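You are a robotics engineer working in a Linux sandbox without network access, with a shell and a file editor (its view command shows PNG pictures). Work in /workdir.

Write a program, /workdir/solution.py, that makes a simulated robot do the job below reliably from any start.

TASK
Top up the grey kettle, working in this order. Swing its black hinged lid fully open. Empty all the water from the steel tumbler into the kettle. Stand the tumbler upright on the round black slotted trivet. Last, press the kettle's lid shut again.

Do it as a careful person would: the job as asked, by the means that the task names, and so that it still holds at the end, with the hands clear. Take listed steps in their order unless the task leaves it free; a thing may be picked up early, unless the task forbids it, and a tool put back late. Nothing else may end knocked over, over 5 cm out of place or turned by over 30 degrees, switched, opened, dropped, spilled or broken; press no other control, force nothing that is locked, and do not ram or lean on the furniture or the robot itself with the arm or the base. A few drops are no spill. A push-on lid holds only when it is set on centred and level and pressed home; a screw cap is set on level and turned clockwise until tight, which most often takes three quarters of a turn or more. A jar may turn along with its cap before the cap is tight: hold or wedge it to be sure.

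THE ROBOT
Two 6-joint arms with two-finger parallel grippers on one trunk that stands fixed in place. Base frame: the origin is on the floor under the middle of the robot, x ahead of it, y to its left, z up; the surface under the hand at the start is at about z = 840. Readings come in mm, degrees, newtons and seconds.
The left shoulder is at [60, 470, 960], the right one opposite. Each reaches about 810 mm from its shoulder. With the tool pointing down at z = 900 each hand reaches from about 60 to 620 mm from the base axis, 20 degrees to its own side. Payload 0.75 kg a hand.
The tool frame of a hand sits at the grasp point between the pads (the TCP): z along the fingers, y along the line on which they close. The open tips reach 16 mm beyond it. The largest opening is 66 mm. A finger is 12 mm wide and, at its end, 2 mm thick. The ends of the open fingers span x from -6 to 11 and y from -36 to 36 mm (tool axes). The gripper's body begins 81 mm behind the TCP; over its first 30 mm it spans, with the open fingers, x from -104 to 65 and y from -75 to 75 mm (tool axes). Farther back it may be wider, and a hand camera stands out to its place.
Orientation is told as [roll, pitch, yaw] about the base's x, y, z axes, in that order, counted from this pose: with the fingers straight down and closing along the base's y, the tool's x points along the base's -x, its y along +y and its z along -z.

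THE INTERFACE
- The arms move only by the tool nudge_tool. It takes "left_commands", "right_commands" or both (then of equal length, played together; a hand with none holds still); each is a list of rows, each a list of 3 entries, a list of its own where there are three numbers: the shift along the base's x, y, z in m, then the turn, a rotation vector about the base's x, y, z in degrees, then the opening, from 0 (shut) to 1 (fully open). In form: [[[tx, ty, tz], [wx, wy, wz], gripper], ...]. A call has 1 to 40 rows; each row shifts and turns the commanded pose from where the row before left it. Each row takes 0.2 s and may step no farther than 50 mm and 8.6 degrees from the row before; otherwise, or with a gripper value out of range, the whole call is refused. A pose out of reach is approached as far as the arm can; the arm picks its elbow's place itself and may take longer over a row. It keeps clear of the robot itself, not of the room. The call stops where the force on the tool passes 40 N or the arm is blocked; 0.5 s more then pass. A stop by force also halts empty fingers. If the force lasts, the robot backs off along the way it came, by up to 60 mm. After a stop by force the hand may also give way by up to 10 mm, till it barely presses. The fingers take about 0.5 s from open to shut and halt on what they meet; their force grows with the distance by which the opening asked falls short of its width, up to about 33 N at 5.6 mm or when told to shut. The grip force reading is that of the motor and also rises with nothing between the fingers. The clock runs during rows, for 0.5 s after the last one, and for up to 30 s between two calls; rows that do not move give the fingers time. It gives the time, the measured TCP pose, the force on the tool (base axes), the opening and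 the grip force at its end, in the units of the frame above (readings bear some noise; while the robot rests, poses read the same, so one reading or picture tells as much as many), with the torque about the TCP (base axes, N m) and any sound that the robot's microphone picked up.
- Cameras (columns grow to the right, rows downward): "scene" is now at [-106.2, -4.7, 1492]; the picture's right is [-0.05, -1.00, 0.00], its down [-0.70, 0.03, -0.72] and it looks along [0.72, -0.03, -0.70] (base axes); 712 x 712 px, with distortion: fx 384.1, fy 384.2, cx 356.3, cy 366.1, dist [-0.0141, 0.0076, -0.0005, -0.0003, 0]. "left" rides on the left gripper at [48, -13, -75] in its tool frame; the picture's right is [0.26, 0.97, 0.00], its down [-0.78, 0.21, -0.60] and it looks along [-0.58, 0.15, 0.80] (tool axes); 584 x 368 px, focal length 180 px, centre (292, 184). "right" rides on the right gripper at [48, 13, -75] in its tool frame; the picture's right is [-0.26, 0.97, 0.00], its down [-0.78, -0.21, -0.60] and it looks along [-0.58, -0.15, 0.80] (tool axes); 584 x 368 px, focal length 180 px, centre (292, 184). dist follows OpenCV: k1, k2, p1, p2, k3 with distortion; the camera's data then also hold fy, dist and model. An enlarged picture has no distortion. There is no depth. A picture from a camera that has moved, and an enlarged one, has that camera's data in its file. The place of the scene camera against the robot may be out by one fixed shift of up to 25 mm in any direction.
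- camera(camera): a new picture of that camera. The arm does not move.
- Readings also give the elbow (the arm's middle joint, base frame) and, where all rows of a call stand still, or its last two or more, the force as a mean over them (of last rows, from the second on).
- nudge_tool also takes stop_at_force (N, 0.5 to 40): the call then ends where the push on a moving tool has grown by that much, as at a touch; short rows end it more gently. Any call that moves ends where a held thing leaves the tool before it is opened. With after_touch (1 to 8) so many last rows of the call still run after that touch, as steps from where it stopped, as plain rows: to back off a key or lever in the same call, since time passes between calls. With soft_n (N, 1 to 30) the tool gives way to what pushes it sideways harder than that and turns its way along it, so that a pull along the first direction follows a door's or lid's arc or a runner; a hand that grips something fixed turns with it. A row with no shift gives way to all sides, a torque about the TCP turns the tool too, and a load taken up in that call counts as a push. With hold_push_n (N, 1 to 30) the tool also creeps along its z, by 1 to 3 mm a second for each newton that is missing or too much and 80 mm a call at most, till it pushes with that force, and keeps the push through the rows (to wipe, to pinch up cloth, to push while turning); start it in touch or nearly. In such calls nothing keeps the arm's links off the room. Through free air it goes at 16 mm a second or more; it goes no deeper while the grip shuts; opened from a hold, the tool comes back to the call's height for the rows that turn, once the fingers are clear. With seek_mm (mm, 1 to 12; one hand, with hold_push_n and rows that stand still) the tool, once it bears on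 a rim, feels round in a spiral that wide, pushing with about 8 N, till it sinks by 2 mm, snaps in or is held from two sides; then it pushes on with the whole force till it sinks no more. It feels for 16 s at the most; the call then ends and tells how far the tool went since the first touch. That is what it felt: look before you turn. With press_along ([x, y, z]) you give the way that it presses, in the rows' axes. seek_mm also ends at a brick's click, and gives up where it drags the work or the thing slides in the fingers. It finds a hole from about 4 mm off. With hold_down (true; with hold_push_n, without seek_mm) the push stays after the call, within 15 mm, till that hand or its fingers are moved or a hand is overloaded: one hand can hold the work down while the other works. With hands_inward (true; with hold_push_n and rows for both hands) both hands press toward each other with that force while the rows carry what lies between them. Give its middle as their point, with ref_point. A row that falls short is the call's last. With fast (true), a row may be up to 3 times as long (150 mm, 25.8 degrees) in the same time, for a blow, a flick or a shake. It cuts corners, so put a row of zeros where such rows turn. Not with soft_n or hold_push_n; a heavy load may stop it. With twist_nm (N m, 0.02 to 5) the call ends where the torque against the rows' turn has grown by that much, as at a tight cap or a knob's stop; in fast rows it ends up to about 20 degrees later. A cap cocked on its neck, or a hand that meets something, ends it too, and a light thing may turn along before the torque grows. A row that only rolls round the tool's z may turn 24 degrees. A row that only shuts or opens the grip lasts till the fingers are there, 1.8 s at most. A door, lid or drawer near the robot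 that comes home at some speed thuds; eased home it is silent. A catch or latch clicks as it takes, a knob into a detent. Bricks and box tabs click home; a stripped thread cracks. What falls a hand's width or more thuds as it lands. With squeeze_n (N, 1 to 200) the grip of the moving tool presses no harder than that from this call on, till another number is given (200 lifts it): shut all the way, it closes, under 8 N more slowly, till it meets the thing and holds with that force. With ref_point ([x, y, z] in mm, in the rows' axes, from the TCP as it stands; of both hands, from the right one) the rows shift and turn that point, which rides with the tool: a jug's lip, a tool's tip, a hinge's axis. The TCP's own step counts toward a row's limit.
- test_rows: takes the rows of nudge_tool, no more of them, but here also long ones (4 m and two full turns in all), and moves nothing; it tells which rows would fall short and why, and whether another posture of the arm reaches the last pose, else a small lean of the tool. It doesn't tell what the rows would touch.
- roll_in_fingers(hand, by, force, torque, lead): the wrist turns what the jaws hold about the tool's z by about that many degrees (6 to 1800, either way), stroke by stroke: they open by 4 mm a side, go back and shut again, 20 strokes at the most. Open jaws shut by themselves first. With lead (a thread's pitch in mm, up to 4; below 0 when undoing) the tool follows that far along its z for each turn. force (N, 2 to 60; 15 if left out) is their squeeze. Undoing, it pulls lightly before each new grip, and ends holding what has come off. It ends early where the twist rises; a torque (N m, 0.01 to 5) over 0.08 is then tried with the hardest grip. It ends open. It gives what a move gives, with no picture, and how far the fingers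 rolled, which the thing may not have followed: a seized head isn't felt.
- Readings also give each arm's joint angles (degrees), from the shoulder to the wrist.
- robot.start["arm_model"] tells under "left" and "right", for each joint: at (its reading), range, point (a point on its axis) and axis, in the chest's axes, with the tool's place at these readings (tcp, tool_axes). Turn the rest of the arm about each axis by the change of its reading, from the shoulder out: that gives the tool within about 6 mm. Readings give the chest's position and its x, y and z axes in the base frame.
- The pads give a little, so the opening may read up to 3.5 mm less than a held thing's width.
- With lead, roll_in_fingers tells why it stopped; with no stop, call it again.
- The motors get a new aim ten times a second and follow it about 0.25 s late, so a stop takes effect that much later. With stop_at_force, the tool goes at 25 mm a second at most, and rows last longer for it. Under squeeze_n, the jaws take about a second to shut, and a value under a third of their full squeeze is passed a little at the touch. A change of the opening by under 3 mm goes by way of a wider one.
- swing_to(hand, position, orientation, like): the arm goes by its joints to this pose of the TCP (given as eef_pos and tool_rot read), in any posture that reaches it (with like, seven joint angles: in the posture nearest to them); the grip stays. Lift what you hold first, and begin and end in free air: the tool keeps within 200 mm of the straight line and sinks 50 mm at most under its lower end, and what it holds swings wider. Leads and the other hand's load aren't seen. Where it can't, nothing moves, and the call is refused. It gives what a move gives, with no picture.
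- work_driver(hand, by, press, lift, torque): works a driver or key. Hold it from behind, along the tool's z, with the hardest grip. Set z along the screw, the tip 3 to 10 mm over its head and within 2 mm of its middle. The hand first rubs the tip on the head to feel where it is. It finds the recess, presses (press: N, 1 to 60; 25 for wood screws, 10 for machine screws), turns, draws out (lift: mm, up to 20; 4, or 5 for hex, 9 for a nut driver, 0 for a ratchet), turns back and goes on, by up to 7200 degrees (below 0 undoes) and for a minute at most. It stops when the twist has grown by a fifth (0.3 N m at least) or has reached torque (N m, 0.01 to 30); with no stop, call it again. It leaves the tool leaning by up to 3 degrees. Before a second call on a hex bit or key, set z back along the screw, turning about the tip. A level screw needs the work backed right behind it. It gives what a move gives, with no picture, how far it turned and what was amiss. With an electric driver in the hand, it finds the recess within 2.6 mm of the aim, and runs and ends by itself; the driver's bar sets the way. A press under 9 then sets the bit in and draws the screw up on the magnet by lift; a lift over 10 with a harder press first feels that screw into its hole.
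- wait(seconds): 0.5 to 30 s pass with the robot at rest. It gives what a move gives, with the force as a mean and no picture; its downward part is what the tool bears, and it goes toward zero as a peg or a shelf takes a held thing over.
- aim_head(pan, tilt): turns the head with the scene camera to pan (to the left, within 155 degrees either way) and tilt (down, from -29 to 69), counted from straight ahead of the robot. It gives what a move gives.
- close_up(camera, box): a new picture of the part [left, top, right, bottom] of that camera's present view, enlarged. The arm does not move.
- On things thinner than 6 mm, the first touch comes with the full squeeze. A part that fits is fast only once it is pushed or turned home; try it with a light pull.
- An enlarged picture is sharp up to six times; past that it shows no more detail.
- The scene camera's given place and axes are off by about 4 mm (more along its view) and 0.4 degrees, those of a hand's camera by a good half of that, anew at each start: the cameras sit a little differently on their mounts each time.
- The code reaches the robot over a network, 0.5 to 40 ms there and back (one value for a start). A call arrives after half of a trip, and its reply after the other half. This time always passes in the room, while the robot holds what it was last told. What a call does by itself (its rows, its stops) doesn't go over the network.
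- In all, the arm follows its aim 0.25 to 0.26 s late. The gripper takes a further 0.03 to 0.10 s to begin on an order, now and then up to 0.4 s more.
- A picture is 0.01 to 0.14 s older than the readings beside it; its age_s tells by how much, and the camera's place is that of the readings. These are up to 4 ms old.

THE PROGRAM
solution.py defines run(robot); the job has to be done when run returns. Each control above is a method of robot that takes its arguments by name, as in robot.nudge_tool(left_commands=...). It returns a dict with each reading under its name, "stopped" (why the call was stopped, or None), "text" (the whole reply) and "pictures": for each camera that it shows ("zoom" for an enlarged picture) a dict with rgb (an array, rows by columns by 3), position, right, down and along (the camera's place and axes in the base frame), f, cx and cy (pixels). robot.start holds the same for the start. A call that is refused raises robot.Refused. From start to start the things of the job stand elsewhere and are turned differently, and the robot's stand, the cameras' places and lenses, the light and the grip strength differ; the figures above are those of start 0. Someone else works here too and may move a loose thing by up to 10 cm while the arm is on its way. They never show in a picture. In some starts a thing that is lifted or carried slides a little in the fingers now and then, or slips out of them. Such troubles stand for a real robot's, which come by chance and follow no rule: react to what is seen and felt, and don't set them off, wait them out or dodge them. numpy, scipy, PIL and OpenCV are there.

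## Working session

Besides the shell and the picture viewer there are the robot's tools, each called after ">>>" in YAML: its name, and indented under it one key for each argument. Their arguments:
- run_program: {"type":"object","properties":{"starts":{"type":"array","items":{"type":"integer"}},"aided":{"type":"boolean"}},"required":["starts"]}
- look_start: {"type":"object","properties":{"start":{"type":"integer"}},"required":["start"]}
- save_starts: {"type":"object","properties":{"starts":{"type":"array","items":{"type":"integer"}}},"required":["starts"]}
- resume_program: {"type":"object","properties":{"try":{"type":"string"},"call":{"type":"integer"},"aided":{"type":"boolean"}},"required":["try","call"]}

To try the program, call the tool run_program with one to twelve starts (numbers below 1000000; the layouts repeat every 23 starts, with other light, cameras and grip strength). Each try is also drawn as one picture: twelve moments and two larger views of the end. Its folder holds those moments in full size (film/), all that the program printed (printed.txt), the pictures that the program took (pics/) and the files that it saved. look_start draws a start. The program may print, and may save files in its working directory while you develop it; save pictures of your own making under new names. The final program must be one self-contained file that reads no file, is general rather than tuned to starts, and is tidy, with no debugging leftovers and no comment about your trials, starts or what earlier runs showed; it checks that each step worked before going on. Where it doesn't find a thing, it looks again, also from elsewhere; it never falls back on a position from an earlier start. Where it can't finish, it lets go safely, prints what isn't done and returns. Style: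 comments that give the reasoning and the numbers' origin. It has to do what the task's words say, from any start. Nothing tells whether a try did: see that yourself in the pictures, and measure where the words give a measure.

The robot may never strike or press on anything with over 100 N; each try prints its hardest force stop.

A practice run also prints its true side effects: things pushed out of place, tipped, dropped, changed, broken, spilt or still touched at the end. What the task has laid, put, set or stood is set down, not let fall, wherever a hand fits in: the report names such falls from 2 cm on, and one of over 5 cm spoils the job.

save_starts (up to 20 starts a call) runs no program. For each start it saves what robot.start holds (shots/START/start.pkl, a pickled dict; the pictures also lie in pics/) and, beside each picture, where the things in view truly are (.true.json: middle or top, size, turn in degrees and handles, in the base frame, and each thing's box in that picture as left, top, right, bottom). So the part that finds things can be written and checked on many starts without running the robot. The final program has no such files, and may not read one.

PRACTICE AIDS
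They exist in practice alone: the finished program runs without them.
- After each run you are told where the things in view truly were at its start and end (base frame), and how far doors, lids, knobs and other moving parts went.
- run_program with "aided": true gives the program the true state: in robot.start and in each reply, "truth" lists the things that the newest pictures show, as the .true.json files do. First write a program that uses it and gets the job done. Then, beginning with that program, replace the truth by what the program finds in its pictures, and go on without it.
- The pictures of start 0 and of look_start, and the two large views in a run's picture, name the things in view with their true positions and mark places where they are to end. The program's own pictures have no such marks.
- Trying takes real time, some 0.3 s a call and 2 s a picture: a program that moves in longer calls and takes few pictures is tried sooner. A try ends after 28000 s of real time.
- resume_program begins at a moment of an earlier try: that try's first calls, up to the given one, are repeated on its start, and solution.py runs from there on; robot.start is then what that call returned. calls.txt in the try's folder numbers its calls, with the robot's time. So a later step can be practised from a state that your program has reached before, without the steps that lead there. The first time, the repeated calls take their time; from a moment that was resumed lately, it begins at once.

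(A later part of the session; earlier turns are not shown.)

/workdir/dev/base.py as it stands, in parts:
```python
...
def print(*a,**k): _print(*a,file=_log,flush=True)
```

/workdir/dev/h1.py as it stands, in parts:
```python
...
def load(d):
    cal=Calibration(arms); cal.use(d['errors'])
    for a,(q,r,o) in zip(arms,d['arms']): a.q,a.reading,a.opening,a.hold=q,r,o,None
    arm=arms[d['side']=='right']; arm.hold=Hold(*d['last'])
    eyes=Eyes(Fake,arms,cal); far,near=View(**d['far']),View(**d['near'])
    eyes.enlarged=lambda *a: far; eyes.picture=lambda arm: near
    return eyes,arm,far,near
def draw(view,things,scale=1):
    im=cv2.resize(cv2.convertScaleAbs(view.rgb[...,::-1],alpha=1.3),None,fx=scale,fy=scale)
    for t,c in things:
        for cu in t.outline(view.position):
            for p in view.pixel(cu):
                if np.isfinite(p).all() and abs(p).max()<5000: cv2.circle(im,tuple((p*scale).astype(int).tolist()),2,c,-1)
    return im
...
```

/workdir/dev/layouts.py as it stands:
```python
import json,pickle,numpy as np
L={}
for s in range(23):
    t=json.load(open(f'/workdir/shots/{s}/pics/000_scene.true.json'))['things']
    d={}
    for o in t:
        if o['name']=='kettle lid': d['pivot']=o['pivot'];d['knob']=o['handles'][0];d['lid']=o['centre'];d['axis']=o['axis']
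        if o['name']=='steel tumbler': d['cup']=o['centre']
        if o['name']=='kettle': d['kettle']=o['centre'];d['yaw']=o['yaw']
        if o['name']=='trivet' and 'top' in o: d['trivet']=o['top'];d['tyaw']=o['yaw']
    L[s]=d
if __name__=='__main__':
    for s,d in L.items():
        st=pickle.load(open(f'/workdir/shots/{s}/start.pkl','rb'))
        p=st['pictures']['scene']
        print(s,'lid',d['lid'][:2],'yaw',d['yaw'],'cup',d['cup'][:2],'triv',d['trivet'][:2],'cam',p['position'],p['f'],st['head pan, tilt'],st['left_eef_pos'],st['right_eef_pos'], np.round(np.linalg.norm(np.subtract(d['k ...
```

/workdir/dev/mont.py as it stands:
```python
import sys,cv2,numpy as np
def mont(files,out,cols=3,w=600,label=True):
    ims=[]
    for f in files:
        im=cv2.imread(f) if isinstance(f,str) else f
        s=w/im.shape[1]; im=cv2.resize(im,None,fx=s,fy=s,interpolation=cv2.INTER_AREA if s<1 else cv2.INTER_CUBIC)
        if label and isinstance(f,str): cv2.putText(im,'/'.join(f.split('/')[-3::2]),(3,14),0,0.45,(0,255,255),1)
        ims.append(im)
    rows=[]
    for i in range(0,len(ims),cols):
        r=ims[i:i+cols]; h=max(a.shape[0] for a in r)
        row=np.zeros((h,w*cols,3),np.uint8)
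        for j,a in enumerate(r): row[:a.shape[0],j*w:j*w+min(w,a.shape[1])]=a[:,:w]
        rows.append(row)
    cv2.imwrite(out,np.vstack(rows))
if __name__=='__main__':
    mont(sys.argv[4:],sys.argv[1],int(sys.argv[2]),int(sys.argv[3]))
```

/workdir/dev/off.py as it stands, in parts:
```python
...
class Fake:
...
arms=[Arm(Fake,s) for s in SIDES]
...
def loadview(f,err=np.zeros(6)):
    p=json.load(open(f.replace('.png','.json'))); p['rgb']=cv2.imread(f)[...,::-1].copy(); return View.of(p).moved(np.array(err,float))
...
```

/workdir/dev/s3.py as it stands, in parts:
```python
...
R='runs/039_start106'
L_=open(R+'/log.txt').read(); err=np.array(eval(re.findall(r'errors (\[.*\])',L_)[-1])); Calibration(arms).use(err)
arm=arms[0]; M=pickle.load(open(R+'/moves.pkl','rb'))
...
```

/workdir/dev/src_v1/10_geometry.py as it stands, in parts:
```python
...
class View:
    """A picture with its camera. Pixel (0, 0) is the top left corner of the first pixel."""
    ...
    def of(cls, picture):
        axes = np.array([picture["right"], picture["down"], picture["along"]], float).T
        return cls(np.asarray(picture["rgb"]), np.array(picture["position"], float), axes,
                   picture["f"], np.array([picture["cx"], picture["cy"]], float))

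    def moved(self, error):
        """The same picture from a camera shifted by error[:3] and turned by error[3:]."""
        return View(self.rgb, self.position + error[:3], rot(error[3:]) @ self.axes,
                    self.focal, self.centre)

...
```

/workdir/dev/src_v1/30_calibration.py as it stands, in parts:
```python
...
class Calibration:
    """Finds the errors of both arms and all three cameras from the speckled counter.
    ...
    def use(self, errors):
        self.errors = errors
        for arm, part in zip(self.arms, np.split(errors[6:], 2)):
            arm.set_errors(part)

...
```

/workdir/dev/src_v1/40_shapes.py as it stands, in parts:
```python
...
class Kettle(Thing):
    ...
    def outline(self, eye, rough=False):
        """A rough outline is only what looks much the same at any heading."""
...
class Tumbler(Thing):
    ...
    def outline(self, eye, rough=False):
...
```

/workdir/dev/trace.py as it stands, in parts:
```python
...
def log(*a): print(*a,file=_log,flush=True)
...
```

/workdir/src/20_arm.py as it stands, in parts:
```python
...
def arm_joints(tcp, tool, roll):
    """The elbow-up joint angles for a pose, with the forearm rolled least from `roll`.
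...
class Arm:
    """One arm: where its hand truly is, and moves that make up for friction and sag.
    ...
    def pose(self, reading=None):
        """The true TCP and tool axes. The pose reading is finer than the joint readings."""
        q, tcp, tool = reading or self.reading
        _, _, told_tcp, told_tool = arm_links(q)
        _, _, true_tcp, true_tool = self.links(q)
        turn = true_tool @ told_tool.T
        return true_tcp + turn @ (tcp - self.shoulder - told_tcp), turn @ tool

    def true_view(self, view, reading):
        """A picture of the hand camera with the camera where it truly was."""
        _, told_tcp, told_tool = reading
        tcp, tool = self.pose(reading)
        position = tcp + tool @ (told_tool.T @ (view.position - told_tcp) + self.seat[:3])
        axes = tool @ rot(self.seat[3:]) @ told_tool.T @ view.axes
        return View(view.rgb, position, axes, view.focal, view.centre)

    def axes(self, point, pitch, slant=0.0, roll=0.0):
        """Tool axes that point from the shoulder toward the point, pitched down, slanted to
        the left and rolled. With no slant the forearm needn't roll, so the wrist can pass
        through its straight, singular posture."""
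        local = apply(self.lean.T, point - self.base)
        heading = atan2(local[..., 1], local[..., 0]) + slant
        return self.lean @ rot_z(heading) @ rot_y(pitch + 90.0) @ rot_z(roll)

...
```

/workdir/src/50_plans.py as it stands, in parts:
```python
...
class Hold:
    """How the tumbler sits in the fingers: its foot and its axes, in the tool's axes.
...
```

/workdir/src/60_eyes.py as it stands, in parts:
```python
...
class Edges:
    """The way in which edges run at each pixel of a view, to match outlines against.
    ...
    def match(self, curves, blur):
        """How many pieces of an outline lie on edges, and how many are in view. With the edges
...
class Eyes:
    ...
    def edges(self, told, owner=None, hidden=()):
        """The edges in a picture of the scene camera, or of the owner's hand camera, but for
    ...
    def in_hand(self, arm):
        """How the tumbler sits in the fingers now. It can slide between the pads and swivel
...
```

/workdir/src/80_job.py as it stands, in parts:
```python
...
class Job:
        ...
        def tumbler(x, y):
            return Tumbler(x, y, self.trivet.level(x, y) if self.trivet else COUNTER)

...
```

```bash
cd /workdir && cp dev/final_v2.py solution.py; grep -v "^      " runs/048_start500038/log.txt | cut -c1-260; python3 - <<'E'
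import pickle,numpy as np
np.set_printoptions(precision=1,suppress=True,linewidth=200)
M=pickle.load(open('runs/048_start500038/moves.pkl','rb'))
for m in M:
    if 168<=m['n']<=215: print(m['n'],m['side'],'S' if m['settle'] else ' ','tcp',m['reading'][1],'q-aim',m['q']-m['aim'],'bias',m['bias'],'way',m['w'])
E
```

```text
> calibrate call 0 t 0.0
   gauge -8.0
  look 8 kettle [577.2  32.9 840. ] h354.2 lid0.2 trivet [ 460.6 -183.8  840. ] cup [285.8 -70.8 840. ] cpu 1.4
   sightings 21 [11, 10] worst misfit 0.47
   errors [9.22, 4.23, -6.16, 0.3, 0.18, -0.55, -1.2, 0.13, -0.31, 2.59, -3.33, 0.84, 0.11, 0.2, -4.09, 0.3, 1.39, -1.28, 1.66, 4.01, 0.12, 0.03, -0.08, -1.42, -0.1, 0.07, 3.39, -0.28, 2.38, 0.14, 0.0, 2.61, -0.97, 0.54, -0.27, -3.1, -1.06, -0.1, 0.15, 0.08]
  look 108 kettle [584.8  33.3 840. ] h353.6 lid0.3 trivet [ 465.4 -181.2  840. ] cup [292.9 -67.4 840. ] cpu 0.7
> swing_by_knob KnobPinch{'arm': 'left', 'turn': 120.0, 'lean': 70.0, 'swivel': 0.0, 'cost': 2.9} False call 108 t 128.1
  confirm 114 left kettle [583.7  31.8 840.8] h353.6 lid0.3
    settle left calls 0 e 62 left [-0.5  0.4 -1.3] 0.3 z [-1.3] 
    settle left calls 1 e 57 left [ 0.  -0.1  0.7] 0.1 z [1.6 0.7] 
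  look 128 kettle [585.3  33.3 840. ] h353.6 lid80.0 trivet [ 465.4 -181.2  840. ] cup [292.9 -67.4 840. ] cpu 0.9
> empty_tumbler call 128 t 165.8
> fetch   call 128 t 165.8
> pick_up Stand{'arm': 'left', 'place': [292.9, -67.4, 840.0], 'heading': -66.2, 'cost': 0.0} call 128 t 165.8
  confirm 134  cup [292.9 -67.4 840. ]
    settle left calls 1 e 121 left [-0.8  0.5  0.3] 0.4 z [2.3 0.3] 
  confirm 138 left cup [291.  -69.2 841.5]
    settle left calls 1 e 114 left [-0.4 -0.6 -1. ] 0.2 z [-1.2 -1. ] 
  hold 145 [10.7 36.  27.3 -0.7] open 55.9 tilt 1.1 
<  fetch Pour{'arm': 'left', 'heading': -29.5, 'way': -119.5, 'drift': 0.0, 'aim': [0.0, 18.0, 0.0], 'heights': [192.0, 182.8, 172.9, 164.7, 170.9, 167.3, 164.5, 160.6, 161.6, 161.7, 158.9, 149.2], 'cost': 13.5}
  confirm 146  kettle [585.3  33.3 840. ] h353.6 lid80.0
  hold 150 [ 8.4 37.5 27.7 -0.3] open 55.9 tilt 0.6 
> tip_out Pour{'arm': 'left', 'heading': -29.5, 'way': -119.5, 'drift': 0.0, 'aim': [0.0, 18.0, 0.0], 'heights': [192.0, 182.8, 172.9, 164.7, 170.9, 167.3, 164.5, 160.6, 161.6, 161.7, 158.9, 149.2], 'cost': 13.5} call 150 t 203.0
  confirm 151  kettle [585.   33.3 840. ] h353.6 lid80.0
  hold 154 [ 8.4 37.9 27.4 -0.3] open 55.9 tilt 44.9 
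  confirm 155  kettle [585.   33.3 840. ] h353.6 lid80.0
    settle left calls 4 e 39 left [ 0.4  0.3 -0.3] 0.2 z [ 3.2  2.4 -6.6  3.1 -0.3] 
  hold 165 [ 8.  38.3 28.1  0.1] open 55.4 tilt 107.7 
> fetch   call 166 t 232.5
> set_aside left right call 166 t 232.5
> put_down Stand{'arm': 'left', 'place': [310.6, -0.5, 840.0], 'heading': -61.6, 'cost': 0.0} call 166 t 232.5
  hold 171 [ 2.  52.5 27.7 -2.1] open 55.4 tilt 0.4 
> lower left  call 171 t 239.1
    settle left calls 0 e 118 left [-0.5  1.2  0.3] 0.2 z [0.3] 
<  lower False
<! put_down raised Setback('nothing bears the tumbler') call 180
<! set_aside raised Setback('nothing bears the tumbler') call 180
<! fetch raised Setback('nothing bears the tumbler') call 180
  hold 183 [10.2 36.8 26.2 -0.2] open 55.4 tilt 2.4 
  hold 186 [ 8.3 38.3 26.9 -0.5] open 55.4 tilt 0.9 
  look 188 kettle [585.   33.3 840. ] h353.5 lid79.7 trivet [ 465.4 -181.2  840. ] cpu 1.2
> fetch   call 188 t 263.4
> set_aside left right call 188 t 263.4
> put_down Stand{'arm': 'left', 'place': [310.6, -0.5, 840.0], 'heading': -61.6, 'cost': 0.0} call 188 t 263.4
  hold 194 [ 4.2 47.4 27.2 -2. ] open 55.4 tilt 0.5 
> lower left  call 194 t 271.2
    settle left calls 1 e 118 left [-0.4 -0.7  0.9] 0.5 z [2.9 0.9] 
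<  lower True
  look 211 kettle [584.9  33.3 840. ] h353.6 lid79.6 trivet [ 465.4 -181.2  840. ] cup [307.2   2.8 840. ] cpu 0.8
> pick_up Stand{'arm': 'right', 'place': [307.2, 2.8, 840.0], 'heading': 62.7, 'cost': 0.0} call 211 t 296.1
<! confirm raised Setback('the tumbler is not where it was') call 220
<! pick_up raised Setback('the tumbler is not where it was') call 220
<! fetch raised Setback('the tumbler is not where it was') call 220
  look 226 kettle [585.1  33.3 840. ] h353.6 lid79.7 trivet [ 465.4 -181.2  840. ] cup [338.5 -61.4 840. ] cpu 0.8
> fetch   call 226 t 310.3
> pick_up Stand{'arm': 'right', 'place': [338.5, -61.4, 840.0], 'heading': 56.1, 'cost': 0.0} call 226 t 310.3
  confirm 231  cup [338.5 -61.4 840. ]
    settle right calls 1 e 141 left [-1.5  0.1  0.6] 0.4 z [3.7 0.6] 
  confirm 235 right cup [339.2 -61.1 840.7]
    settle right calls 1 e 135 left [ 0.1 -0.7 -0.4] 0.1 z [ 0.4 -0.4] 
  hold 242 [ 7.7 37.1 28.1  0.8] open 55.5 tilt 0.2 
<  fetch Stand{'arm': 'right', 'place': [465.4, -181.2, 858.0], 'heading': 35.8, 'cost': 0.0}
> put_down Stand{'arm': 'right', 'place': [465.4, -181.2, 858.0], 'heading': 35.8, 'cost': 0.0} call 242 t 334.4
  hold 246 [ 7.4 37.4 28.7  1.1] open 55.5 tilt 0.4 
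  confirm 247  trivet [ 465.1 -180.9  840. ]
> lower right  call 247 t 336.9
    settle right calls 2 e 124 left [-0.3 -0.1 -0.7] 0.2 z [ 0.7 -0.  -0.7] 
<  lower True
  look 262 kettle [585.   33.3 840. ] h353.6 lid79.7 trivet [ 465.4 -181.3  840. ] cup [ 466.9 -182.4  858. ] cpu 0.8
> shut_lid call 262 t 359.8
> swing_by_knob KnobPinch{'arm': 'left', 'turn': 160.0, 'lean': 60.0, 'swivel': -40.0, 'cost': 3.0} True call 262 t 359.8
  confirm 268 left kettle [583.2  31.8 842.3] h353.6 lid79.7
    settle left calls 1 e 91 left [-0.2 -1.2 -0.3] 0.5 z [-3.7 -0.3] 
    settle left calls 0 e 88 left [0.4 1.  0.5] 0.3 z [0.5] 
   ! 275 nudge_tool None click [-2.5, 1.6, -1.7] [2.5, -0.3, -0.5]
  look 281 kettle [584.6  33.7 840. ] h353.1 lid0.2 trivet [ 465.4 -181.3  840. ] cup [ 466.9 -182.4  858. ] cpu 0.7
  confirm 285  kettle [584.3  33.7 840. ] h353.1 lid0.2
> lower left  call 285 t 399.0
    settle left calls 2 e 61 left [-1.   0.9 -1. ] 0.1 z [ 4.2  1.7 -1. ] 
<  lower True
  look 300 kettle [584.6  34.  840. ] h353.3 lid0.3 trivet [ 465.4 -181.3  840. ] cup [ 466.9 -182.4  858. ] cpu 0.7
END calls 300 t 415.2
172 left   tcp [321.5  10.8 896.3] q-aim [ 0.1 -0.3  0.2  0.5  0.  -0.3] bias [-0.1  0.   0.3 -0.6 -0.4  0.6] way [-1.  1.  1. -1. -1.  1.]
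173 left   tcp [321.   10.9 887.5] q-aim [ 0.1 -0.1  0.4  0.6 -0.1 -0.2] bias [-0.1  0.   0.3 -0.6 -0.4  0.6] way [-1.  1.  1. -1. -1.  1.]
174 left   tcp [322.   11.4 882.5] q-aim [-0.  -0.   0.3 -1.1 -0.1  0.9] bias [-0.1  0.   0.3 -0.6 -0.4  0.6] way [-1.  1.  1. -1. -1.  1.]
175 left   tcp [321.7  11.1 878.9] q-aim [-0.1 -0.   0.3 -1.4 -0.1  1.1] bias [-0.1  0.   0.3 -0.6 -0.4  0.6] way [-1.  1.  1. -1. -1.  1.]
176 left   tcp [321.3  11.  875.2] q-aim [-0.1 -0.1  0.3 -0.9 -0.   0.9] bias [-0.1  0.   0.3 -0.6 -0.4  0.6] way [-1.  1.  1. -1. -1.  1.]
177 left   tcp [320.8  10.9 870.2] q-aim [-0.1  0.   0.2 -0.6  0.   0.6] bias [-0.1  0.   0.3 -0.6 -0.4  0.6] way [-1.  1.  1. -1. -1.  1.]
178 left   tcp [321.6  10.3 869. ] q-aim [-0.1 -0.2  0.2 -0.6 -0.2  0.4] bias [-0.1  0.   0.3 -0.6 -0.4  0.6] way [-1.  1.  1. -1. -1.  1.]
179 left   tcp [322.2   9.4 868.8] q-aim [-0.1 -0.5  0.3 -0.5 -0.4  0.2] bias [-0.1  0.   0.3 -0.6 -0.4  0.6] way [-1.  1.  1. -1. -1.  1.]
180 left   tcp [319.5   9.3 929.2] q-aim [-0.1  0.7  0.1 -0.4  0.2  0.7] bias [ 0.   0.5  0.1 -0.1 -0.1  0.4] way [ 1. -1. -1. -1.  1.  1.]
181 left   tcp [319.8   9.4 929.6] q-aim [-0.1  0.7  0.  -0.1  0.3  0.6] bias [ 0.   0.5  0.1 -0.1 -0.1  0.4] way [ 0. -0. -0. -0.  0.  0.]
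184 left   tcp [ 478.   476.4 1115.1] q-aim [ 0.1  0.3 -0.1 -0.2 -0.1 -0. ] bias [ 0.1 -0.2  0.1 -0.1 -0.3 -0.2] way [ 1. -1. -1. -1.  1.  1.]
195 left   tcp [324.6   5.2 893.7] q-aim [-0.1 -0.  -0.5 -0.1  0.1  0.1] bias [-0.   0.1 -0.1  0.5 -0.7 -0.5] way [-1.  1.  1. -1. -1. -1.]
196 left S tcp [323.1   7.  891.7] q-aim [-0.   0.   0.2  0.  -0.6 -0.1] bias [ 0.   0.1  0.4  0.6 -0.8 -0.6] way [-1.  1.  1. -1. -1. -1.]
197 left   tcp [322.4   7.4 882.3] q-aim [-0.1  0.1  0.3  0.7 -0.7 -0.6] bias [ 0.   0.1  0.4  0.6 -0.8 -0.6] way [-1.  1.  1. -1. -1. -1.]
198 left   tcp [322.4   7.8 878.6] q-aim [-0.1 -0.   0.3  0.5 -0.8 -0.6] bias [ 0.   0.1  0.4  0.6 -0.8 -0.6] way [-1.  1.  1. -1. -1. -1.]
199 left   tcp [322.3   8.1 874.4] q-aim [-0.1  0.1  0.4  0.6 -0.7 -0.6] bias [ 0.   0.1  0.4  0.6 -0.8 -0.6] way [-1.  1.  1. -1. -1. -1.]
200 left   tcp [322.3   8.  871.2] q-aim [-0.1 -0.   0.3  0.5 -0.7 -0.5] bias [ 0.   0.1  0.4  0.6 -0.8 -0.6] way [-1.  1.  1. -1. -1. -1.]
201 left   tcp [322.6   7.4 868.9] q-aim [-0.1 -0.2  0.4  0.7 -1.  -0.7] bias [ 0.   0.1  0.4  0.6 -0.8 -0.6] way [-1.  1.  1. -1. -1. -1.]
202 left   tcp [322.9   7.1 869. ] q-aim [-0.1 -0.6  0.4  0.9 -0.9 -0.9] bias [ 0.   0.1  0.4  0.6 -0.8 -0.6] way [-1.  1.  1. -1. -1. -1.]
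203 left   tcp [322.7   6.9 869.3] q-aim [ 0.   0.1  0.   0.2 -0.3 -0.3] bias [ 0.   0.1  0.4  0.6 -0.8 -0.6] way [-0. -0.  0.  0. -0. -0.]
204 left   tcp [323.2   6.3 871. ] q-aim [ 0.   0.   0.1  0.1 -1.  -0.2] bias [ 0.   0.1  0.4  0.6 -0.8 -0.6] way [-0. -0.  0.  0. -0. -0.]
205 left   tcp [278.7  82.1 979.1] q-aim [-0.2  0.2  0.6 -3.3 -0.2  2.9] bias [ 0.   0.   0.2  0.5  0.2 -0.4] way [ 1. -1. -1.  1.  1. -1.]
212 right   tcp [ 299.4 -470.9 1160. ] q-aim [ 0.  -0.5  0.  -0.1 -0.1 -0.1] bias [0. 0. 0. 0. 0. 0.] way [-0. -0. -0.  0.  0.  0.]
```

```bash
cd /workdir && cat src/60_eyes.py; sed -n '/^class Tumbler/,$p' src/40_shapes.py; ls runs/048_start500038/pics | sed -n '95,135p' | grep png | tr '\n' ' '
```

```text
# ------------------------------------------------------------------ eyes

class Edges:
    """The way in which edges run at each pixel of a view, to match outlines against.

    Only an edge's direction counts, not its contrast, which varies with the light and with
    what the steel mirrors. The counter's speckles run every way and add up to nothing.
    """

    def __init__(self, view, solids):
        self.view = view
        log = np.log(cv2.GaussianBlur(view.rgb.astype(np.float32), (0, 0), 1.0) + 12)
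        # Brightness and greenness: the black things differ from the counter mostly in tint.
        dy, dx = np.gradient(log @ np.float32([[1 / 3, -1], [1 / 3, 2], [1 / 3, -1]]), axis=(0, 1))
        xx, yy, xy = [(a * b).sum(2) for a, b in ((dx, dx), (dy, dy), (dx, dy))]
        free = np.ones(xx.shape, np.float32)
        for points in solids:
            corners = view.pixel(points[view.depth(points) > 5]).astype(np.int32)
            if len(corners):
                cv2.fillConvexPoly(free, cv2.convexHull(corners), 0)
        # Cosine and sine of twice the direction; they fade out at the grain's 4 % a pixel.
        strength = xx + yy + 0.04 ** 2
        field = np.dstack([(yy - xx) / strength * free, -2 * xy / strength * free, free])
        self.blurred = functools.cache(lambda blur: cv2.GaussianBlur(field, (0, 0), blur))

    def match(self, curves, blur):
        """How many pieces of an outline lie on edges, and how many are in view. With the edges
        blurred by some mm, a rough guess matches too."""
        pixels = [self.view.pixel(curve) for curve in curves]
        middle = np.concatenate([p[..., 1:, :] + p[..., :-1, :] for p in pixels], -2) / 2 - 0.5
        dx, dy = np.nan_to_num(np.concatenate([np.diff(p, axis=-2) for p in pixels], -2)).T
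        scale = self.view.focal / max(np.median(self.view.depth(curves[0])), 50)
        found = cv2.remap(self.blurred(round(max(blur * scale, 0.7), 1)),
                          np.nan_to_num(middle, nan=-9).astype(np.float32).reshape(-1, len(dx), 2),
                          None, cv2.INTER_LINEAR).reshape(middle.shape[:-1] + (3,)).T
        along = found[0] * (dx ** 2 - dy ** 2) + found[1] * 2 * dx * dy
        return (along / (dx ** 2 + dy ** 2 + 1e-9)).sum(0), found[2].sum(0)

    def score(self, thing, blur, rough=False):
        return self.match(thing.outline(self.view.position, rough), blur)[0]

    def quality(self, thing):
        """The share of the outline in view that lies on edges; None if too little is in view."""
        curves = thing.outline(self.view.position)
        matched, in_view = self.match(curves, 0.6)
        whole = np.isfinite(np.vstack(curves)[:, 0]).sum()
        return matched / in_view if in_view > 0.27 * whole else None

    def fitted(self, thing, rough=False):
        """The thing shifted along the counter to where it matches best, within some 20 mm."""
        def score(shifts, blur):
            return self.score(thing.shifted(*shifts), blur, rough)

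        shifts = np.array(choices(*[np.arange(-21, 22, 1.5)] * 2))
        return thing.shifted(*refine(score, shifts[:, score(shifts, 1).argmax()], (0.7, 0.3)))

    def grain(self, points):
        """How far the edges at a 2-d array of points all run one way, from 0 to 1."""
        total = self.view.sample(self.blurred(2.0), points).sum((0, 1))
        return norm(total[:2]) / max(total[2], 1)


def refine(score, guess, sizes=(3, 1.5, 0.7, 0.3)):
    """Climb to the best score(guesses, blur) near a guess, in ever finer steps. A degree moves
    the outlines by about a millimetre, so all numbers take the same steps."""
    steps = np.array(choices(*[[0, -1, 1]] * len(guess)))
    for size in sizes:
        for _ in range(6):
            index = score(guess[:, None] + size * steps, max(size, 0.6)).argmax()
            guess = guess + size * steps[:, index]
            if index == 0:
                break
    return guess


class Eyes:
    def __init__(self, robot, arms, calibration):
        self.robot, self.arms, self.calibration = robot, arms, calibration
        self.scene = View.of(robot.start["pictures"]["scene"])

    # -- pictures

    def picture(self, arm):
        return View.of(self.robot.camera(camera=arm.side)["pictures"][arm.side])

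    def enlarged(self, camera, wide, point, reach):
        """The part of a camera's wide view that shows so many mm round a point."""
        size = np.array(wide.rgb.shape[1::-1])
        half = min(reach * wide.focal / max(wide.depth(point), 50), size.min() / 2 - 1)
        middle = np.clip(wide.pixel(point), half, size - half)
        box = np.r_[middle - half, middle + half].astype(int).tolist()
        return View.of(self.robot.close_up(camera=camera, box=box)["pictures"]["zoom"])

    def counter(self):
        """Sharp pictures of the counter within the arms' reach, from the camera as it is told."""
        return [self.enlarged("scene", self.scene, vec(450, y, COUNTER), 330) for y in (250, -250)]

    def edges(self, told, owner=None, hidden=()):
        """The edges in a picture of the scene camera, or of the owner's hand camera, but for
        what the arms and the hidden things cover."""
        solids = [thing.hull() for thing in hidden]
        for arm in self.arms:
            elbow, wrist, tcp, tool = arm.links(arm.q)
            parts = fingers(arm.opening) + ([] if arm is owner else HAND_PARTS)
            solids += [placed(part * [1.1, 1.05, 1], tcp, tool) for part in parts]
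            if arm is not owner:
                joint = box_points(*[(-35, 35)] * 3, 100)
                solids += [np.vstack([elbow + joint, end + joint]) for end in (wrist, arm.base)]
        return Edges(owner.true_view(told, owner.reading) if owner
                     else told.moved(self.calibration.errors[:6]), solids)

    def held(self):
        return [arm.hold.tumbler(*arm.pose()) for arm in self.arms if arm.hold]

    # -- things

    def find(self, make, hidden, last=None, owner=None):
        """Look for a thing with the scene camera or the owner's hand camera. Gives it or None.

        make(x, y) gives the thing sought at a place. A close look goes to where it was last
        seen, and then to the places that match best all over the arms' reach.
        """
        camera, wide = (owner.side, self.picture(owner)) if owner else ("scene", self.scene)

        def places():
            if last:
                yield last.place[:2]
            whole = wide if owner else self.enlarged(camera, wide, vec(470, -40, 900), 520)
            whole = self.edges(whole, owner, hidden)
            xs, ys = np.arange(190.0, 740, 5), np.arange(-520.0, 500, 5)
            scores = np.array([whole.score(make(x, ys), 2.5, rough=True) for x in xs])
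            for _ in range(6):
                i, j = np.unravel_index(scores.argmax(), scores.shape)
                scores[max(i - 6, 0):i + 7, max(j - 6, 0):j + 7] = -np.inf
                yield xs[i], ys[j]

        winner, highest = None, make(0, 0).GOOD
        for thing in itertools.starmap(make, places()):
            edges = self.edges(self.enlarged(camera, wide, *thing.window()), owner, hidden)
            thing, quality = self.examine(edges, edges.fitted(thing, rough=True))
            if quality > highest:
                winner, highest = thing, quality
            if highest > thing.GOOD + 0.1:
                break
        return winner

    def examine(self, edges, thing):
        """Look closely at a thing that is about here. Gives it and how well it matches."""
        # Bowls and pots have rims like the trivet's. Their grain is near 0.1; slats give over 0.3.
        if isinstance(thing, Trivet) and edges.grain(thing.slats()) < 0.2:
            return thing, 0
        if isinstance(thing, Kettle):
            thing = self.turn_kettle(edges, *thing.place[:2])
        return thing, edges.quality(thing) or 0

    def turn_kettle(self, edges, x, y):
        """Find the heading and the lid's angle of a kettle that stands about here."""
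        def score(guesses, blur):
            return edges.score(Kettle(*guesses), blur)

        # The lid rests only shut or beyond 75 degrees; from anywhere between it falls shut.
        fits = []
        for lid in (1, Kettle.OPEN - 2):
            guesses = np.array(choices([x], [y], np.arange(0, 360, 4), [lid]))
            # Edges run side by side here, so a fit may catch on a wrong one: several are tried.
            fits += [refine(score, guesses[:, i], sizes) for i in np.argsort(-score(guesses, 2))[:2]
                     for sizes in ((3, 1.5, 0.7, 0.3), (1.2, 0.7, 0.3))]
        # An open lid has the longer outline, of which some ten pieces match by chance.
        return Kettle(*max(fits, key=lambda fit: score(fit, 0.6) - 10 * (fit[3] > 20)))

    def gauge(self, kettle):
        """Set the scene camera's height roughly, by how large the kettle looks. To the camera,
        a kettle that seems to float by some mm is the same as hanging that much lower itself."""
        edges = self.edges(self.enlarged("scene", self.scene, *kettle.window()))
        ray = kettle.window()[0] - edges.view.position
        fits = [edges.fitted(kettle.shifted(*z * ray / ray[2])) for z in range(-24, 25, 4)]
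        floating = max(fits, key=lambda fit: edges.score(fit, 0.6)).place[2] - COUNTER
        self.calibration.errors[2] -= floating

    def follow(self, thing, arm=None):
        """A thing as it is seen now, or None if it is not where it was.

        The scene camera tells, unless an arm is in its way. This arm's own camera shares the
        errors of its hand, in height too, so it has the last word where it sees the thing well.
        """
        far = self.edges(self.enlarged("scene", self.scene, *thing.window()), None, self.held())
        seen = far.fitted(thing)
        quality = far.quality(seen)
        if quality is not None:
            if quality < thing.GOOD:
                return None
            thing = seen
        if arm:
            near = self.edges(self.picture(arm), arm)
            # The small cost of a shift holds the thing in place where its outline tells little.
            seen = thing.shifted(*refine(lambda shift, blur: near.score(thing.shifted(*shift), blur)
                                         - 0.1 * norm(shift.T) ** 2, np.zeros(3)))
            close_quality = near.quality(seen)
            if close_quality is not None and close_quality > 0.5:
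                return seen
            if close_quality is not None and close_quality < (0.25 if quality else thing.GOOD):
                return None
        return thing

    def in_hand(self, arm):
        """How the tumbler sits in the fingers now. It can slide between the pads and swivel
        about the line on which they close. The hand hides much of it from the scene camera,
        and the hand camera sees only its lower end, so both pictures are matched at once."""
        pose, last = arm.pose(), arm.hold.numbers
        far = self.edges(self.enlarged("scene", self.scene, *arm.hold.tumbler(*pose).window()))
        near = Edges(arm.true_view(self.picture(arm), arm.reading), [])

        def score(guesses, blur):
            tumbler = Hold(*guesses).tumbler(*pose)
            change = norm((guesses.T - last) * [1, 1, 1, 3])
            return far.score(tumbler, blur) + near.score(tumbler, blur) - 0.2 * change

        # The fits start from the last hold and from the four best matches that differ.
        guesses = last[:, None] + choices(*[np.arange(-by, by + 1, 3) for by in (18, 33, 24, 0)])
        scores, starts = score(guesses, 1.5), [last]
        for _ in range(4):
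            starts.append(guesses[:, scores.argmax()])
            scores[norm(guesses.T - starts[-1]) < 7] = -np.inf
        fits = [refine(score, start, (1.5, 0.7, 0.3)) for start in starts]
        hold = Hold(*max(fits, key=lambda fit: score(fit, 0.6)))
        # In the hand camera, a true hold matches by 0.37 to 0.6 and a wrong one by about 0.3.
        tumbler = hold.tumbler(*pose)
        if (near.quality(tumbler) or 0) > 0.33 or (far.quality(tumbler) or 0) > 0.42:
            return hold
        # Too little of it shows. It tapers, so a long slide shows in the opening as well, which
        # reads 3.5 mm under its width and gives the height to about 10 mm.
        felt = np.interp((arm.opening + 3.5) / 2, *Tumbler.PROFILE.T[::-1])
        return Hold(last[0], felt, *last[2:]) if felt > last[1] + 10 else arm.hold
class Tumbler(Thing):
    HEIGHT, RIM_RADIUS = 95.0, 38.0
    PROFILE = np.array([[1, 26.2], [83, 33.4], [HEIGHT, RIM_RADIUS]])   # height and radius

    def __init__(self, x, y, z=COUNTER, axes=np.eye(3)):
        self.place, self.axes = vec(x, y, z), axes

    @classmethod
    def radius(cls, height):
        return np.interp(height, *cls.PROFILE.T)

    @classmethod
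    def points(cls):
        return np.vstack([arc(cls.radius(z), z, 17)[1:] for z in (0, 25, 50, 75, cls.HEIGHT)])

    def hull(self):
        return placed(self.points() * [1.2, 1.2, 1], self.place, self.axes)

    def window(self):
        return self.place + 50 * self.axes[:, 2], 130

    def distance(self, points):
        p = points - self.place
        return to_prism(norm(p[..., :2]) - self.radius(p[..., 2]), p[..., 2] - self.HEIGHT)

    def outline(self, eye, rough=False):
        eye = apply(inv(self.axes), eye - self.place)
        sides, facing = cone_sides(eye, *self.PROFILE[:2], 18)
        # The far half of an end shows only from beyond that end.
        whole = [facing[0], facing[0] + 360]
        rim = np.where(eye[..., 2] > self.HEIGHT, whole, facing)
        foot = np.where(eye[..., 2] < 0, whole, facing)
        curves = sides + [arc(self.RIM_RADIUS, self.HEIGHT, 48, *rim), arc(25.8, 1, 20, *foot)]
        return [placed(curve, self.place, self.axes) for curve in curves]


class Trivet(Thing):
    HEIGHT, RADIUS = 18.0, 90.0
    GOOD = 0.43                             # its slats give a ring beside the true one about 0.35

    def __init__(self, x, y):
        self.place = vec(x, y, COUNTER)

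    def hull(self):
        return self.place + np.vstack([arc(self.RADIUS + 10, z, 24) for z in (0, self.HEIGHT)])

    def window(self):
        return self.place, 140

    def slats(self):
        return self.place + np.array([arc(radius, self.HEIGHT, 40) for radius in range(20, 75, 5)])

    def level(self, x, y):
        """The height of what a tumbler stands on at this place."""
        on_it = np.hypot(x - self.place[0], y - self.place[1]) < self.RADIUS
        return COUNTER + self.HEIGHT * on_it

    def distance(self, points):
        p = points - self.place
        return to_prism(norm(p[..., :2]) - self.RADIUS, p[..., 2] - self.HEIGHT)

    def outline(self, eye, rough=False):
        """The outer and the inner edge of its ring."""
        return [self.place[..., None, :] + edge for edge in (arc(89.2, 17, 73), arc(82, 18, 73))]
172_left.png 173_zoom.png 177_zoom.png 178_left.png 179_zoom.png 181_zoom.png 182_left.png 183_zoom.png 194_zoom.png 195_left.png 201_zoom.png 202_left.png 214_zoom.png 215_left.png 218_zoom.png 219_left.png 220_zoom.png 221_zoom.png 226_zoom.png 227_left.png 
```

```bash
cd /workdir && cat dev/off.py | head -80; ls -t dev/*.py | head -12; cat dev/i4.py 2>/dev/null | head -70
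```

```text
import sys,glob,pickle,time
sys.path.insert(0,'/workdir/dev')
from layouts import L
exec(''.join(open(f).read() for f in sorted(glob.glob('/workdir/src/[1-8]*.py'))))
np.set_printoptions(precision=1,suppress=True,linewidth=200)
class Fake:
    start=pickle.load(open('/workdir/shots/0/start.pkl','rb'))
arms=[Arm(Fake,s) for s in SIDES]
def lay(s):
    d=L[s]; y=d['yaw']; o=np.array(d['pivot'])-61.5*vec(cos(y),sin(y),0)
    return Kettle(o[0],o[1],y+180),Tumbler(*d['cup'][:2]),Trivet(*d['trivet'][:2])
import json
def loadview(f,err=np.zeros(6)):
    p=json.load(open(f.replace('.png','.json'))); p['rgb']=cv2.imread(f)[...,::-1].copy(); return View.of(p).moved(np.array(err,float))
def chart(v,O,ex,ey,xr,yr,s=4,step=10,gain=1.5):
    xs=np.arange(xr[0],xr[1],1/s)+.5/s; ys=np.arange(yr[1],yr[0],-1/s)-.5/s
    X=np.array(O)+xs[None,:,None]*np.array(ex)+ys[:,None,None]*np.array(ey)
    im=v.sample(cv2.convertScaleAbs(v.rgb[...,::-1],alpha=gain),X)
    for x in range(-400,400,step):
        for y in range(-400,400,step):
            u,w=int((x-xr[0])*s),int((yr[1]-y)*s); big=x%50==0 and y%50==0
            cv2.circle(im,(u,w),2 if big else 1,(0,0,255) if big else (0,255,0),-1)
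            if big: cv2.putText(im,f'{x},{y}',(u+3,w-3),0,.4,(0,255,255),1)
    return im
dev/final_v2.py
dev/inject.py
dev/trace.py
dev/s3.py
dev/s2.py
dev/h6.py
dev/s1.py
dev/h3.py
dev/h2.py
dev/h1.py
dev/collect.py
dev/final_v1.py
exec(open('/workdir/dev/off.py').read())
PARK=eval(sys.argv[1]); rng=np.random.default_rng(0); n=bad=bad2=0; jump=[]
for s in range(23):
    k,c,t=lay(s); k.lid=82
    for arm in arms:
        for pour in Pour.plans(arm,k,Hold())[:2]:
            if pour.cost>5: continue
            q=arm.joint_path(*pour.poses(k,Hold(),pour.TILTS))[0]
            for d in ([11,28,-17,0],[4,10,12,0],[5,25,-8,0]):
                h=Hold(*Hold().numbers+d); n+=1
                p,cost=level_path(arm,q,h,h.pose(arm.shoulder+[PARK],np.eye(3)[None]),[k,t])
                if p is None: bad+=1; print('no way',s,arm.side,q,d)
                else: jump.append(abs(p[0]-q).max())
print(n,bad,'first step',np.percentile(jump,[50,90,100]),'park q',arms[0].joints(*Hold().pose(arms[0].shoulder+PARK,np.eye(3))))
```

```bash
cd /workdir && for f in h1 h2 h3 h6; do echo "== $f"; cat dev/$f.py; done; ls /tmp/*.pkl 2>/dev/null; sed -n '/^def fingers/,/^class Thing/p' src/40_shapes.py | head -60
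```

```text
== h1
exec(open('/workdir/dev/off.py').read())
from mont import mont
class Replay:
    start=Fake.start
def load(d):
    cal=Calibration(arms); cal.use(d['errors'])
    for a,(q,r,o) in zip(arms,d['arms']): a.q,a.reading,a.opening,a.hold=q,r,o,None
    arm=arms[d['side']=='right']; arm.hold=Hold(*d['last'])
    eyes=Eyes(Fake,arms,cal); far,near=View(**d['far']),View(**d['near'])
    eyes.enlarged=lambda *a: far; eyes.picture=lambda arm: near
    return eyes,arm,far,near
def draw(view,things,scale=1):
    im=cv2.resize(cv2.convertScaleAbs(view.rgb[...,::-1],alpha=1.3),None,fx=scale,fy=scale)
    for t,c in things:
        for cu in t.outline(view.position):
            for p in view.pixel(cu):
                if np.isfinite(p).all() and abs(p).max()<5000: cv2.circle(im,tuple((p*scale).astype(int).tolist()),2,c,-1)
    return im
if __name__=='__main__':
    ims=[]
    for d in pickle.load(open(sys.argv[1]+'/holds.pkl','rb')):
        eyes,arm,far,near=load(d); v=arm.true_view(near,arm.reading)
        ims.append(draw(v,[(Hold(*d['got']).tumbler(*arm.pose()),(0,255,0))]))
    mont(ims[:9],'/tmp/m.png',3,520)
== h2
exec(open('/workdir/dev/h1.py').read().split("if __name__")[0])
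def joint(self,arm,W=1.0,use=(0,1),doubts=(0.3,0.05)):
    pose,last=arm.pose(),arm.hold.numbers
    views=[self.edges(self.enlarged("scene", self.scene, *arm.hold.tumbler(*pose).window())), Edges(arm.true_view(self.picture(arm),arm.reading),[])]
    def score(guesses,blur,doubt=0.3):
        change=norm((guesses.T-last)*[1,1,1,3]); t=Hold(*guesses).tumbler(*pose)
        return sum([1,W][i]*views[i].score(t,blur) for i in use)-doubt*change
    slides=[np.arange(-far,far+1,3) for far in (18,33,24,0)]
    guesses=last[:,None]+choices(*slides)
    fits=[refine(score,guesses[:,score(guesses,2.5,doubt).argmax()],(1.5,0.7,0.3)) for doubt in doubts]
    hold=Hold(*max(fits,key=lambda f:score(f,0.6))); t=hold.tumbler(*pose)
    return hold,[v.quality(t) for v in views]
def err(h,arm,d):
    c=h.tumbler(*arm.pose()); return c.axes.T@(c.place+c.axes@[0,0,48.5]-d['T']['centre']), acos(c.axes[2,2])-d['T']['tilt']
if __name__=='__main__':
  for f in sorted(glob.glob('runs/03[56]_*/holds.pkl')):
    print(f)
    for d in pickle.load(open(f,'rb')):
        eyes,arm,far,near=load(d); t=time.process_time()
        h,q=joint(eyes,arm); t=time.process_time()-t; n,_=joint(eyes,arm,use=(1,))
        print(' ',d['n'],'real',d['real'][:3],'old',d['got'][:3],'near',n.numbers[:3],'both',h.numbers,'q',*[None if x is None else round(float(x),2) for x in q],'e',*[np.round(x,1) for x in err(h,arm,d)])
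== h3
exec(open('/workdir/dev/h2.py').read().rsplit('if __name__',1)[0])
def joint(self,arm,K=4,blur=2.0,D=0.2,far_too=True):
    pose,last=arm.pose(),arm.hold.numbers
    views=[self.edges(self.enlarged("scene", self.scene, *arm.hold.tumbler(*pose).window())), Edges(arm.true_view(self.picture(arm),arm.reading),[])]
    def score(guesses,blur,views=views,doubt=D):
        change=norm((guesses.T-last)*[1,1,1,3]); t=Hold(*guesses).tumbler(*pose)
        return sum(v.score(t,blur) for v in views)-doubt*change
    slides=[np.arange(-far,far+1,3) for far in (18,33,24,0)]
    guesses=last[:,None]+choices(*slides)
    starts=[last]
    for vs in ([views[:1],views] if far_too else [views]):
        s=score(guesses,blur,vs)
        for _ in range(K):
            g=guesses[:,s.argmax()]; starts.append(g); s[norm(guesses.T-g)<7]=-np.inf
    fits=[refine(score,g,(1.5,0.7,0.3)) for g in starts]
    hold=Hold(*max(fits,key=lambda f:score(f,0.6))); t=hold.tumbler(*pose)
    return hold,[v.quality(t) for v in views]
DATA=[(f.split('/')[1],d) for f in sorted(glob.glob('runs/03[56]_*/holds.pkl')) for d in pickle.load(open(f,'rb'))]
if __name__=='__main__':
  for kw in (dict(K=2,blur=1.5,far_too=False),dict(K=4,blur=1.5,far_too=False),dict(K=3,blur=1.5),dict(K=3,blur=2.5)):
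    print(kw); Q=[]; t=time.process_time()
    for f,d in DATA:
        eyes,arm,far,near=load(d); h,q=joint(eyes,arm,**kw); e,a=err(h,arm,d); Q.append(q[1])
        if norm(e)>(12 if '78' in f else 8.5) or abs(a)>2.5 or q[1]<.36: print(' ',f,d['n'],'real',d['real'][:3],'last',d['last'][:3],'both',h.numbers,'q',*[None if x is None else round(float(x),2) for x in q],'e',e,round(a,1))
    print('  near quality',np.percentile(Q,[0,5,50]).round(2).tolist(),'cpu',(time.process_time()-t)/len(DATA))
== h6
exec(open('/workdir/dev/h2.py').read().rsplit('if __name__',1)[0])
DATA=[(f.split('/')[1],d) for f in sorted(glob.glob('runs/03[5-9]_*/holds.pkl')) for d in pickle.load(open(f,'rb'))]
t=time.process_time(); E=[]
for f,d in DATA:
    eyes,arm,far,near=load(d); h=eyes.in_hand(arm); e,a=err(h,arm,d); E.append(np.r_[e,a])
    if norm(e)>8.5 or abs(a)>2.5: print(' ',f,d['n'],'real',d['real'][:3],'last',d['last'][:3],'got',h.numbers,'e',e,round(a,1))
print(len(DATA),'cpu',(time.process_time()-t)/len(DATA),'abs err 50/95/100',np.percentile(abs(np.array(E)),[50,95,100],axis=0))
def fingers(opening):
    return [np.array([[x, side * (opening / 2 + y), z] for z, low, high, inner, outer in FINGER
                      for x in (low, (low + high) / 2, high) for y in (inner, outer)])
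            for side in (-1, 1)]


def hand_points(opening):
    return np.vstack(fingers(opening) + HAND_PARTS)


def to_rod(points, start, end, radius):
    start, run = np.asarray(start, float), np.subtract(end, start)
    share = np.clip((points - start) @ run / (run @ run), 0, 1)
    return norm(points - start - share[..., None] * run) - radius


def to_prism(*beyond):
    """The distance to a solid, from how far a point is beyond each of its crossing bounds."""
    beyond = np.stack(np.broadcast_arrays(*beyond), -1)
    return norm(np.maximum(beyond, 0)) + np.minimum(beyond.max(-1), 0)


def cone_sides(eye, low, high, count):
    """The two sides of a cone about the z axis between two (height, radius), as seen from the
    eye, and the angles between which it faces the eye."""
    (z0, r0), (z1, r1) = low, high
    half = acos((r0 + (r1 - r0) / (z1 - z0) * (eye[..., 2] - z0)) / norm(eye[..., :2]))
    facing = atan2(eye[..., 1], eye[..., 0]) + np.array([-half, half])
    z, radius = np.linspace(low, high, count).T
    return [vec(radius * cos(angle), radius * sin(angle), z) for angle in facing[..., None]], facing


def shown(where, curve):
    return np.where(np.asarray(where)[..., None], curve, np.nan)


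class Thing:
```

```bash
cd /workdir && cat runs/048_start500038/pics/202_left.json; echo; cat > dev/k1.py <<'E'
exec(open('/workdir/dev/h1.py').read().split("if __name__")[0])
import re
def cam_to_tool(side):
    s=Fake.start; p=s['pictures'][side]; a=Arm(Fake,side); _,tcp,tool=a.reading; v=View.of(p)
    return tool.T@(v.position-tcp), tool.T@v.axes
def case(R,zoom,side,last,opening=55.4,roll=0):
    err=np.array(eval(re.findall(r'errors (\[.*\])',open(f'runs/{R}/log.txt').read())[-1]))
    cal=Calibration(arms); cal.use(err)
    far=loadview(f'runs/{R}/pics/{zoom:03d}_zoom.png'); near=loadview(f'runs/{R}/pics/{zoom+1:03d}_{side}.png')
    v0=loadview(f'runs/{R}/pics/000_{side}.png'); a0=Arm(Fake,side)
    arm=arms[side=='right']; o,ax=cam_to_tool(side)
    tool=near.axes@ax.T; tcp=near.position-tool@o
    q=arm_joints(tcp-arm.shoulder,tool,roll)
    arm.q,arm.reading,arm.opening,arm.hold=q,(q,tcp,tool),opening,Hold(*last)
    eyes=Eyes(Fake,arms,cal); eyes.enlarged=lambda *a: far; eyes.picture=lambda arm: near
    return eyes,arm,far.moved(err[:6]),arm.true_view(near,arm.reading),far,near
if __name__=='__main__':
    ims=[]
    for z in (201,226):
        eyes,arm,far,near,tf,tn=case('048_start500038',z,'left',[8,38.3,28.1,.1]); h=eyes.in_hand(arm); print(arm.q,h.numbers)
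        F,N=eyes.edges(tf),Edges(near,[])
        th=[(h.tumbler(*arm.pose()),(0,0,255)),(arm.hold.tumbler(*arm.pose()),(0,255,0))]
        for t,_ in th: print('  far',F.match(t.outline(far.position),.6),'near',N.match(t.outline(near.position),.6))
        ims+=[cv2.resize(draw(far,th),(736,736)),draw(near,th,2)]
    cv2.imwrite('/tmp/m.png',np.vstack([np.hstack(ims[:2]),np.hstack(ims[2:])]))
E
python3 dev/k1.py
```

```text
{"position": [269.1, 73.9, 922.8], "right": [0.7425, 0.6166, -0.2617], "down": [0.157, 0.2196, 0.9629], "along": [0.6512, -0.756, 0.0662], "f": 180.4, "cx": 292.0, "cy": 184.0, "age_s": 0.02}
[-60.4  16.9 115.6  -2.6 -11.1  -0.7] [ 1.6 51.4 27.4 -2.1]
  far (np.float64(28.23463797527098), np.float32(62.307945)) near (np.float64(24.495016892398326), np.float32(100.0))
  far (np.float64(2.520788750109342), np.float32(52.729134)) near (np.float64(32.510278289923875), np.float32(73.99999))
[-60.6  17.1 116.5  -4.1 -12.7   0.6] [ 3.5 47.7 27.3 -2.5]
  far (np.float64(29.312120238360993), np.float32(59.59786)) near (np.float64(18.029959987902327), np.float32(100.0))
  far (np.float64(8.881990217992504), np.float32(53.19181)) near (np.float64(29.600554366533434), np.float32(73.99999))
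```

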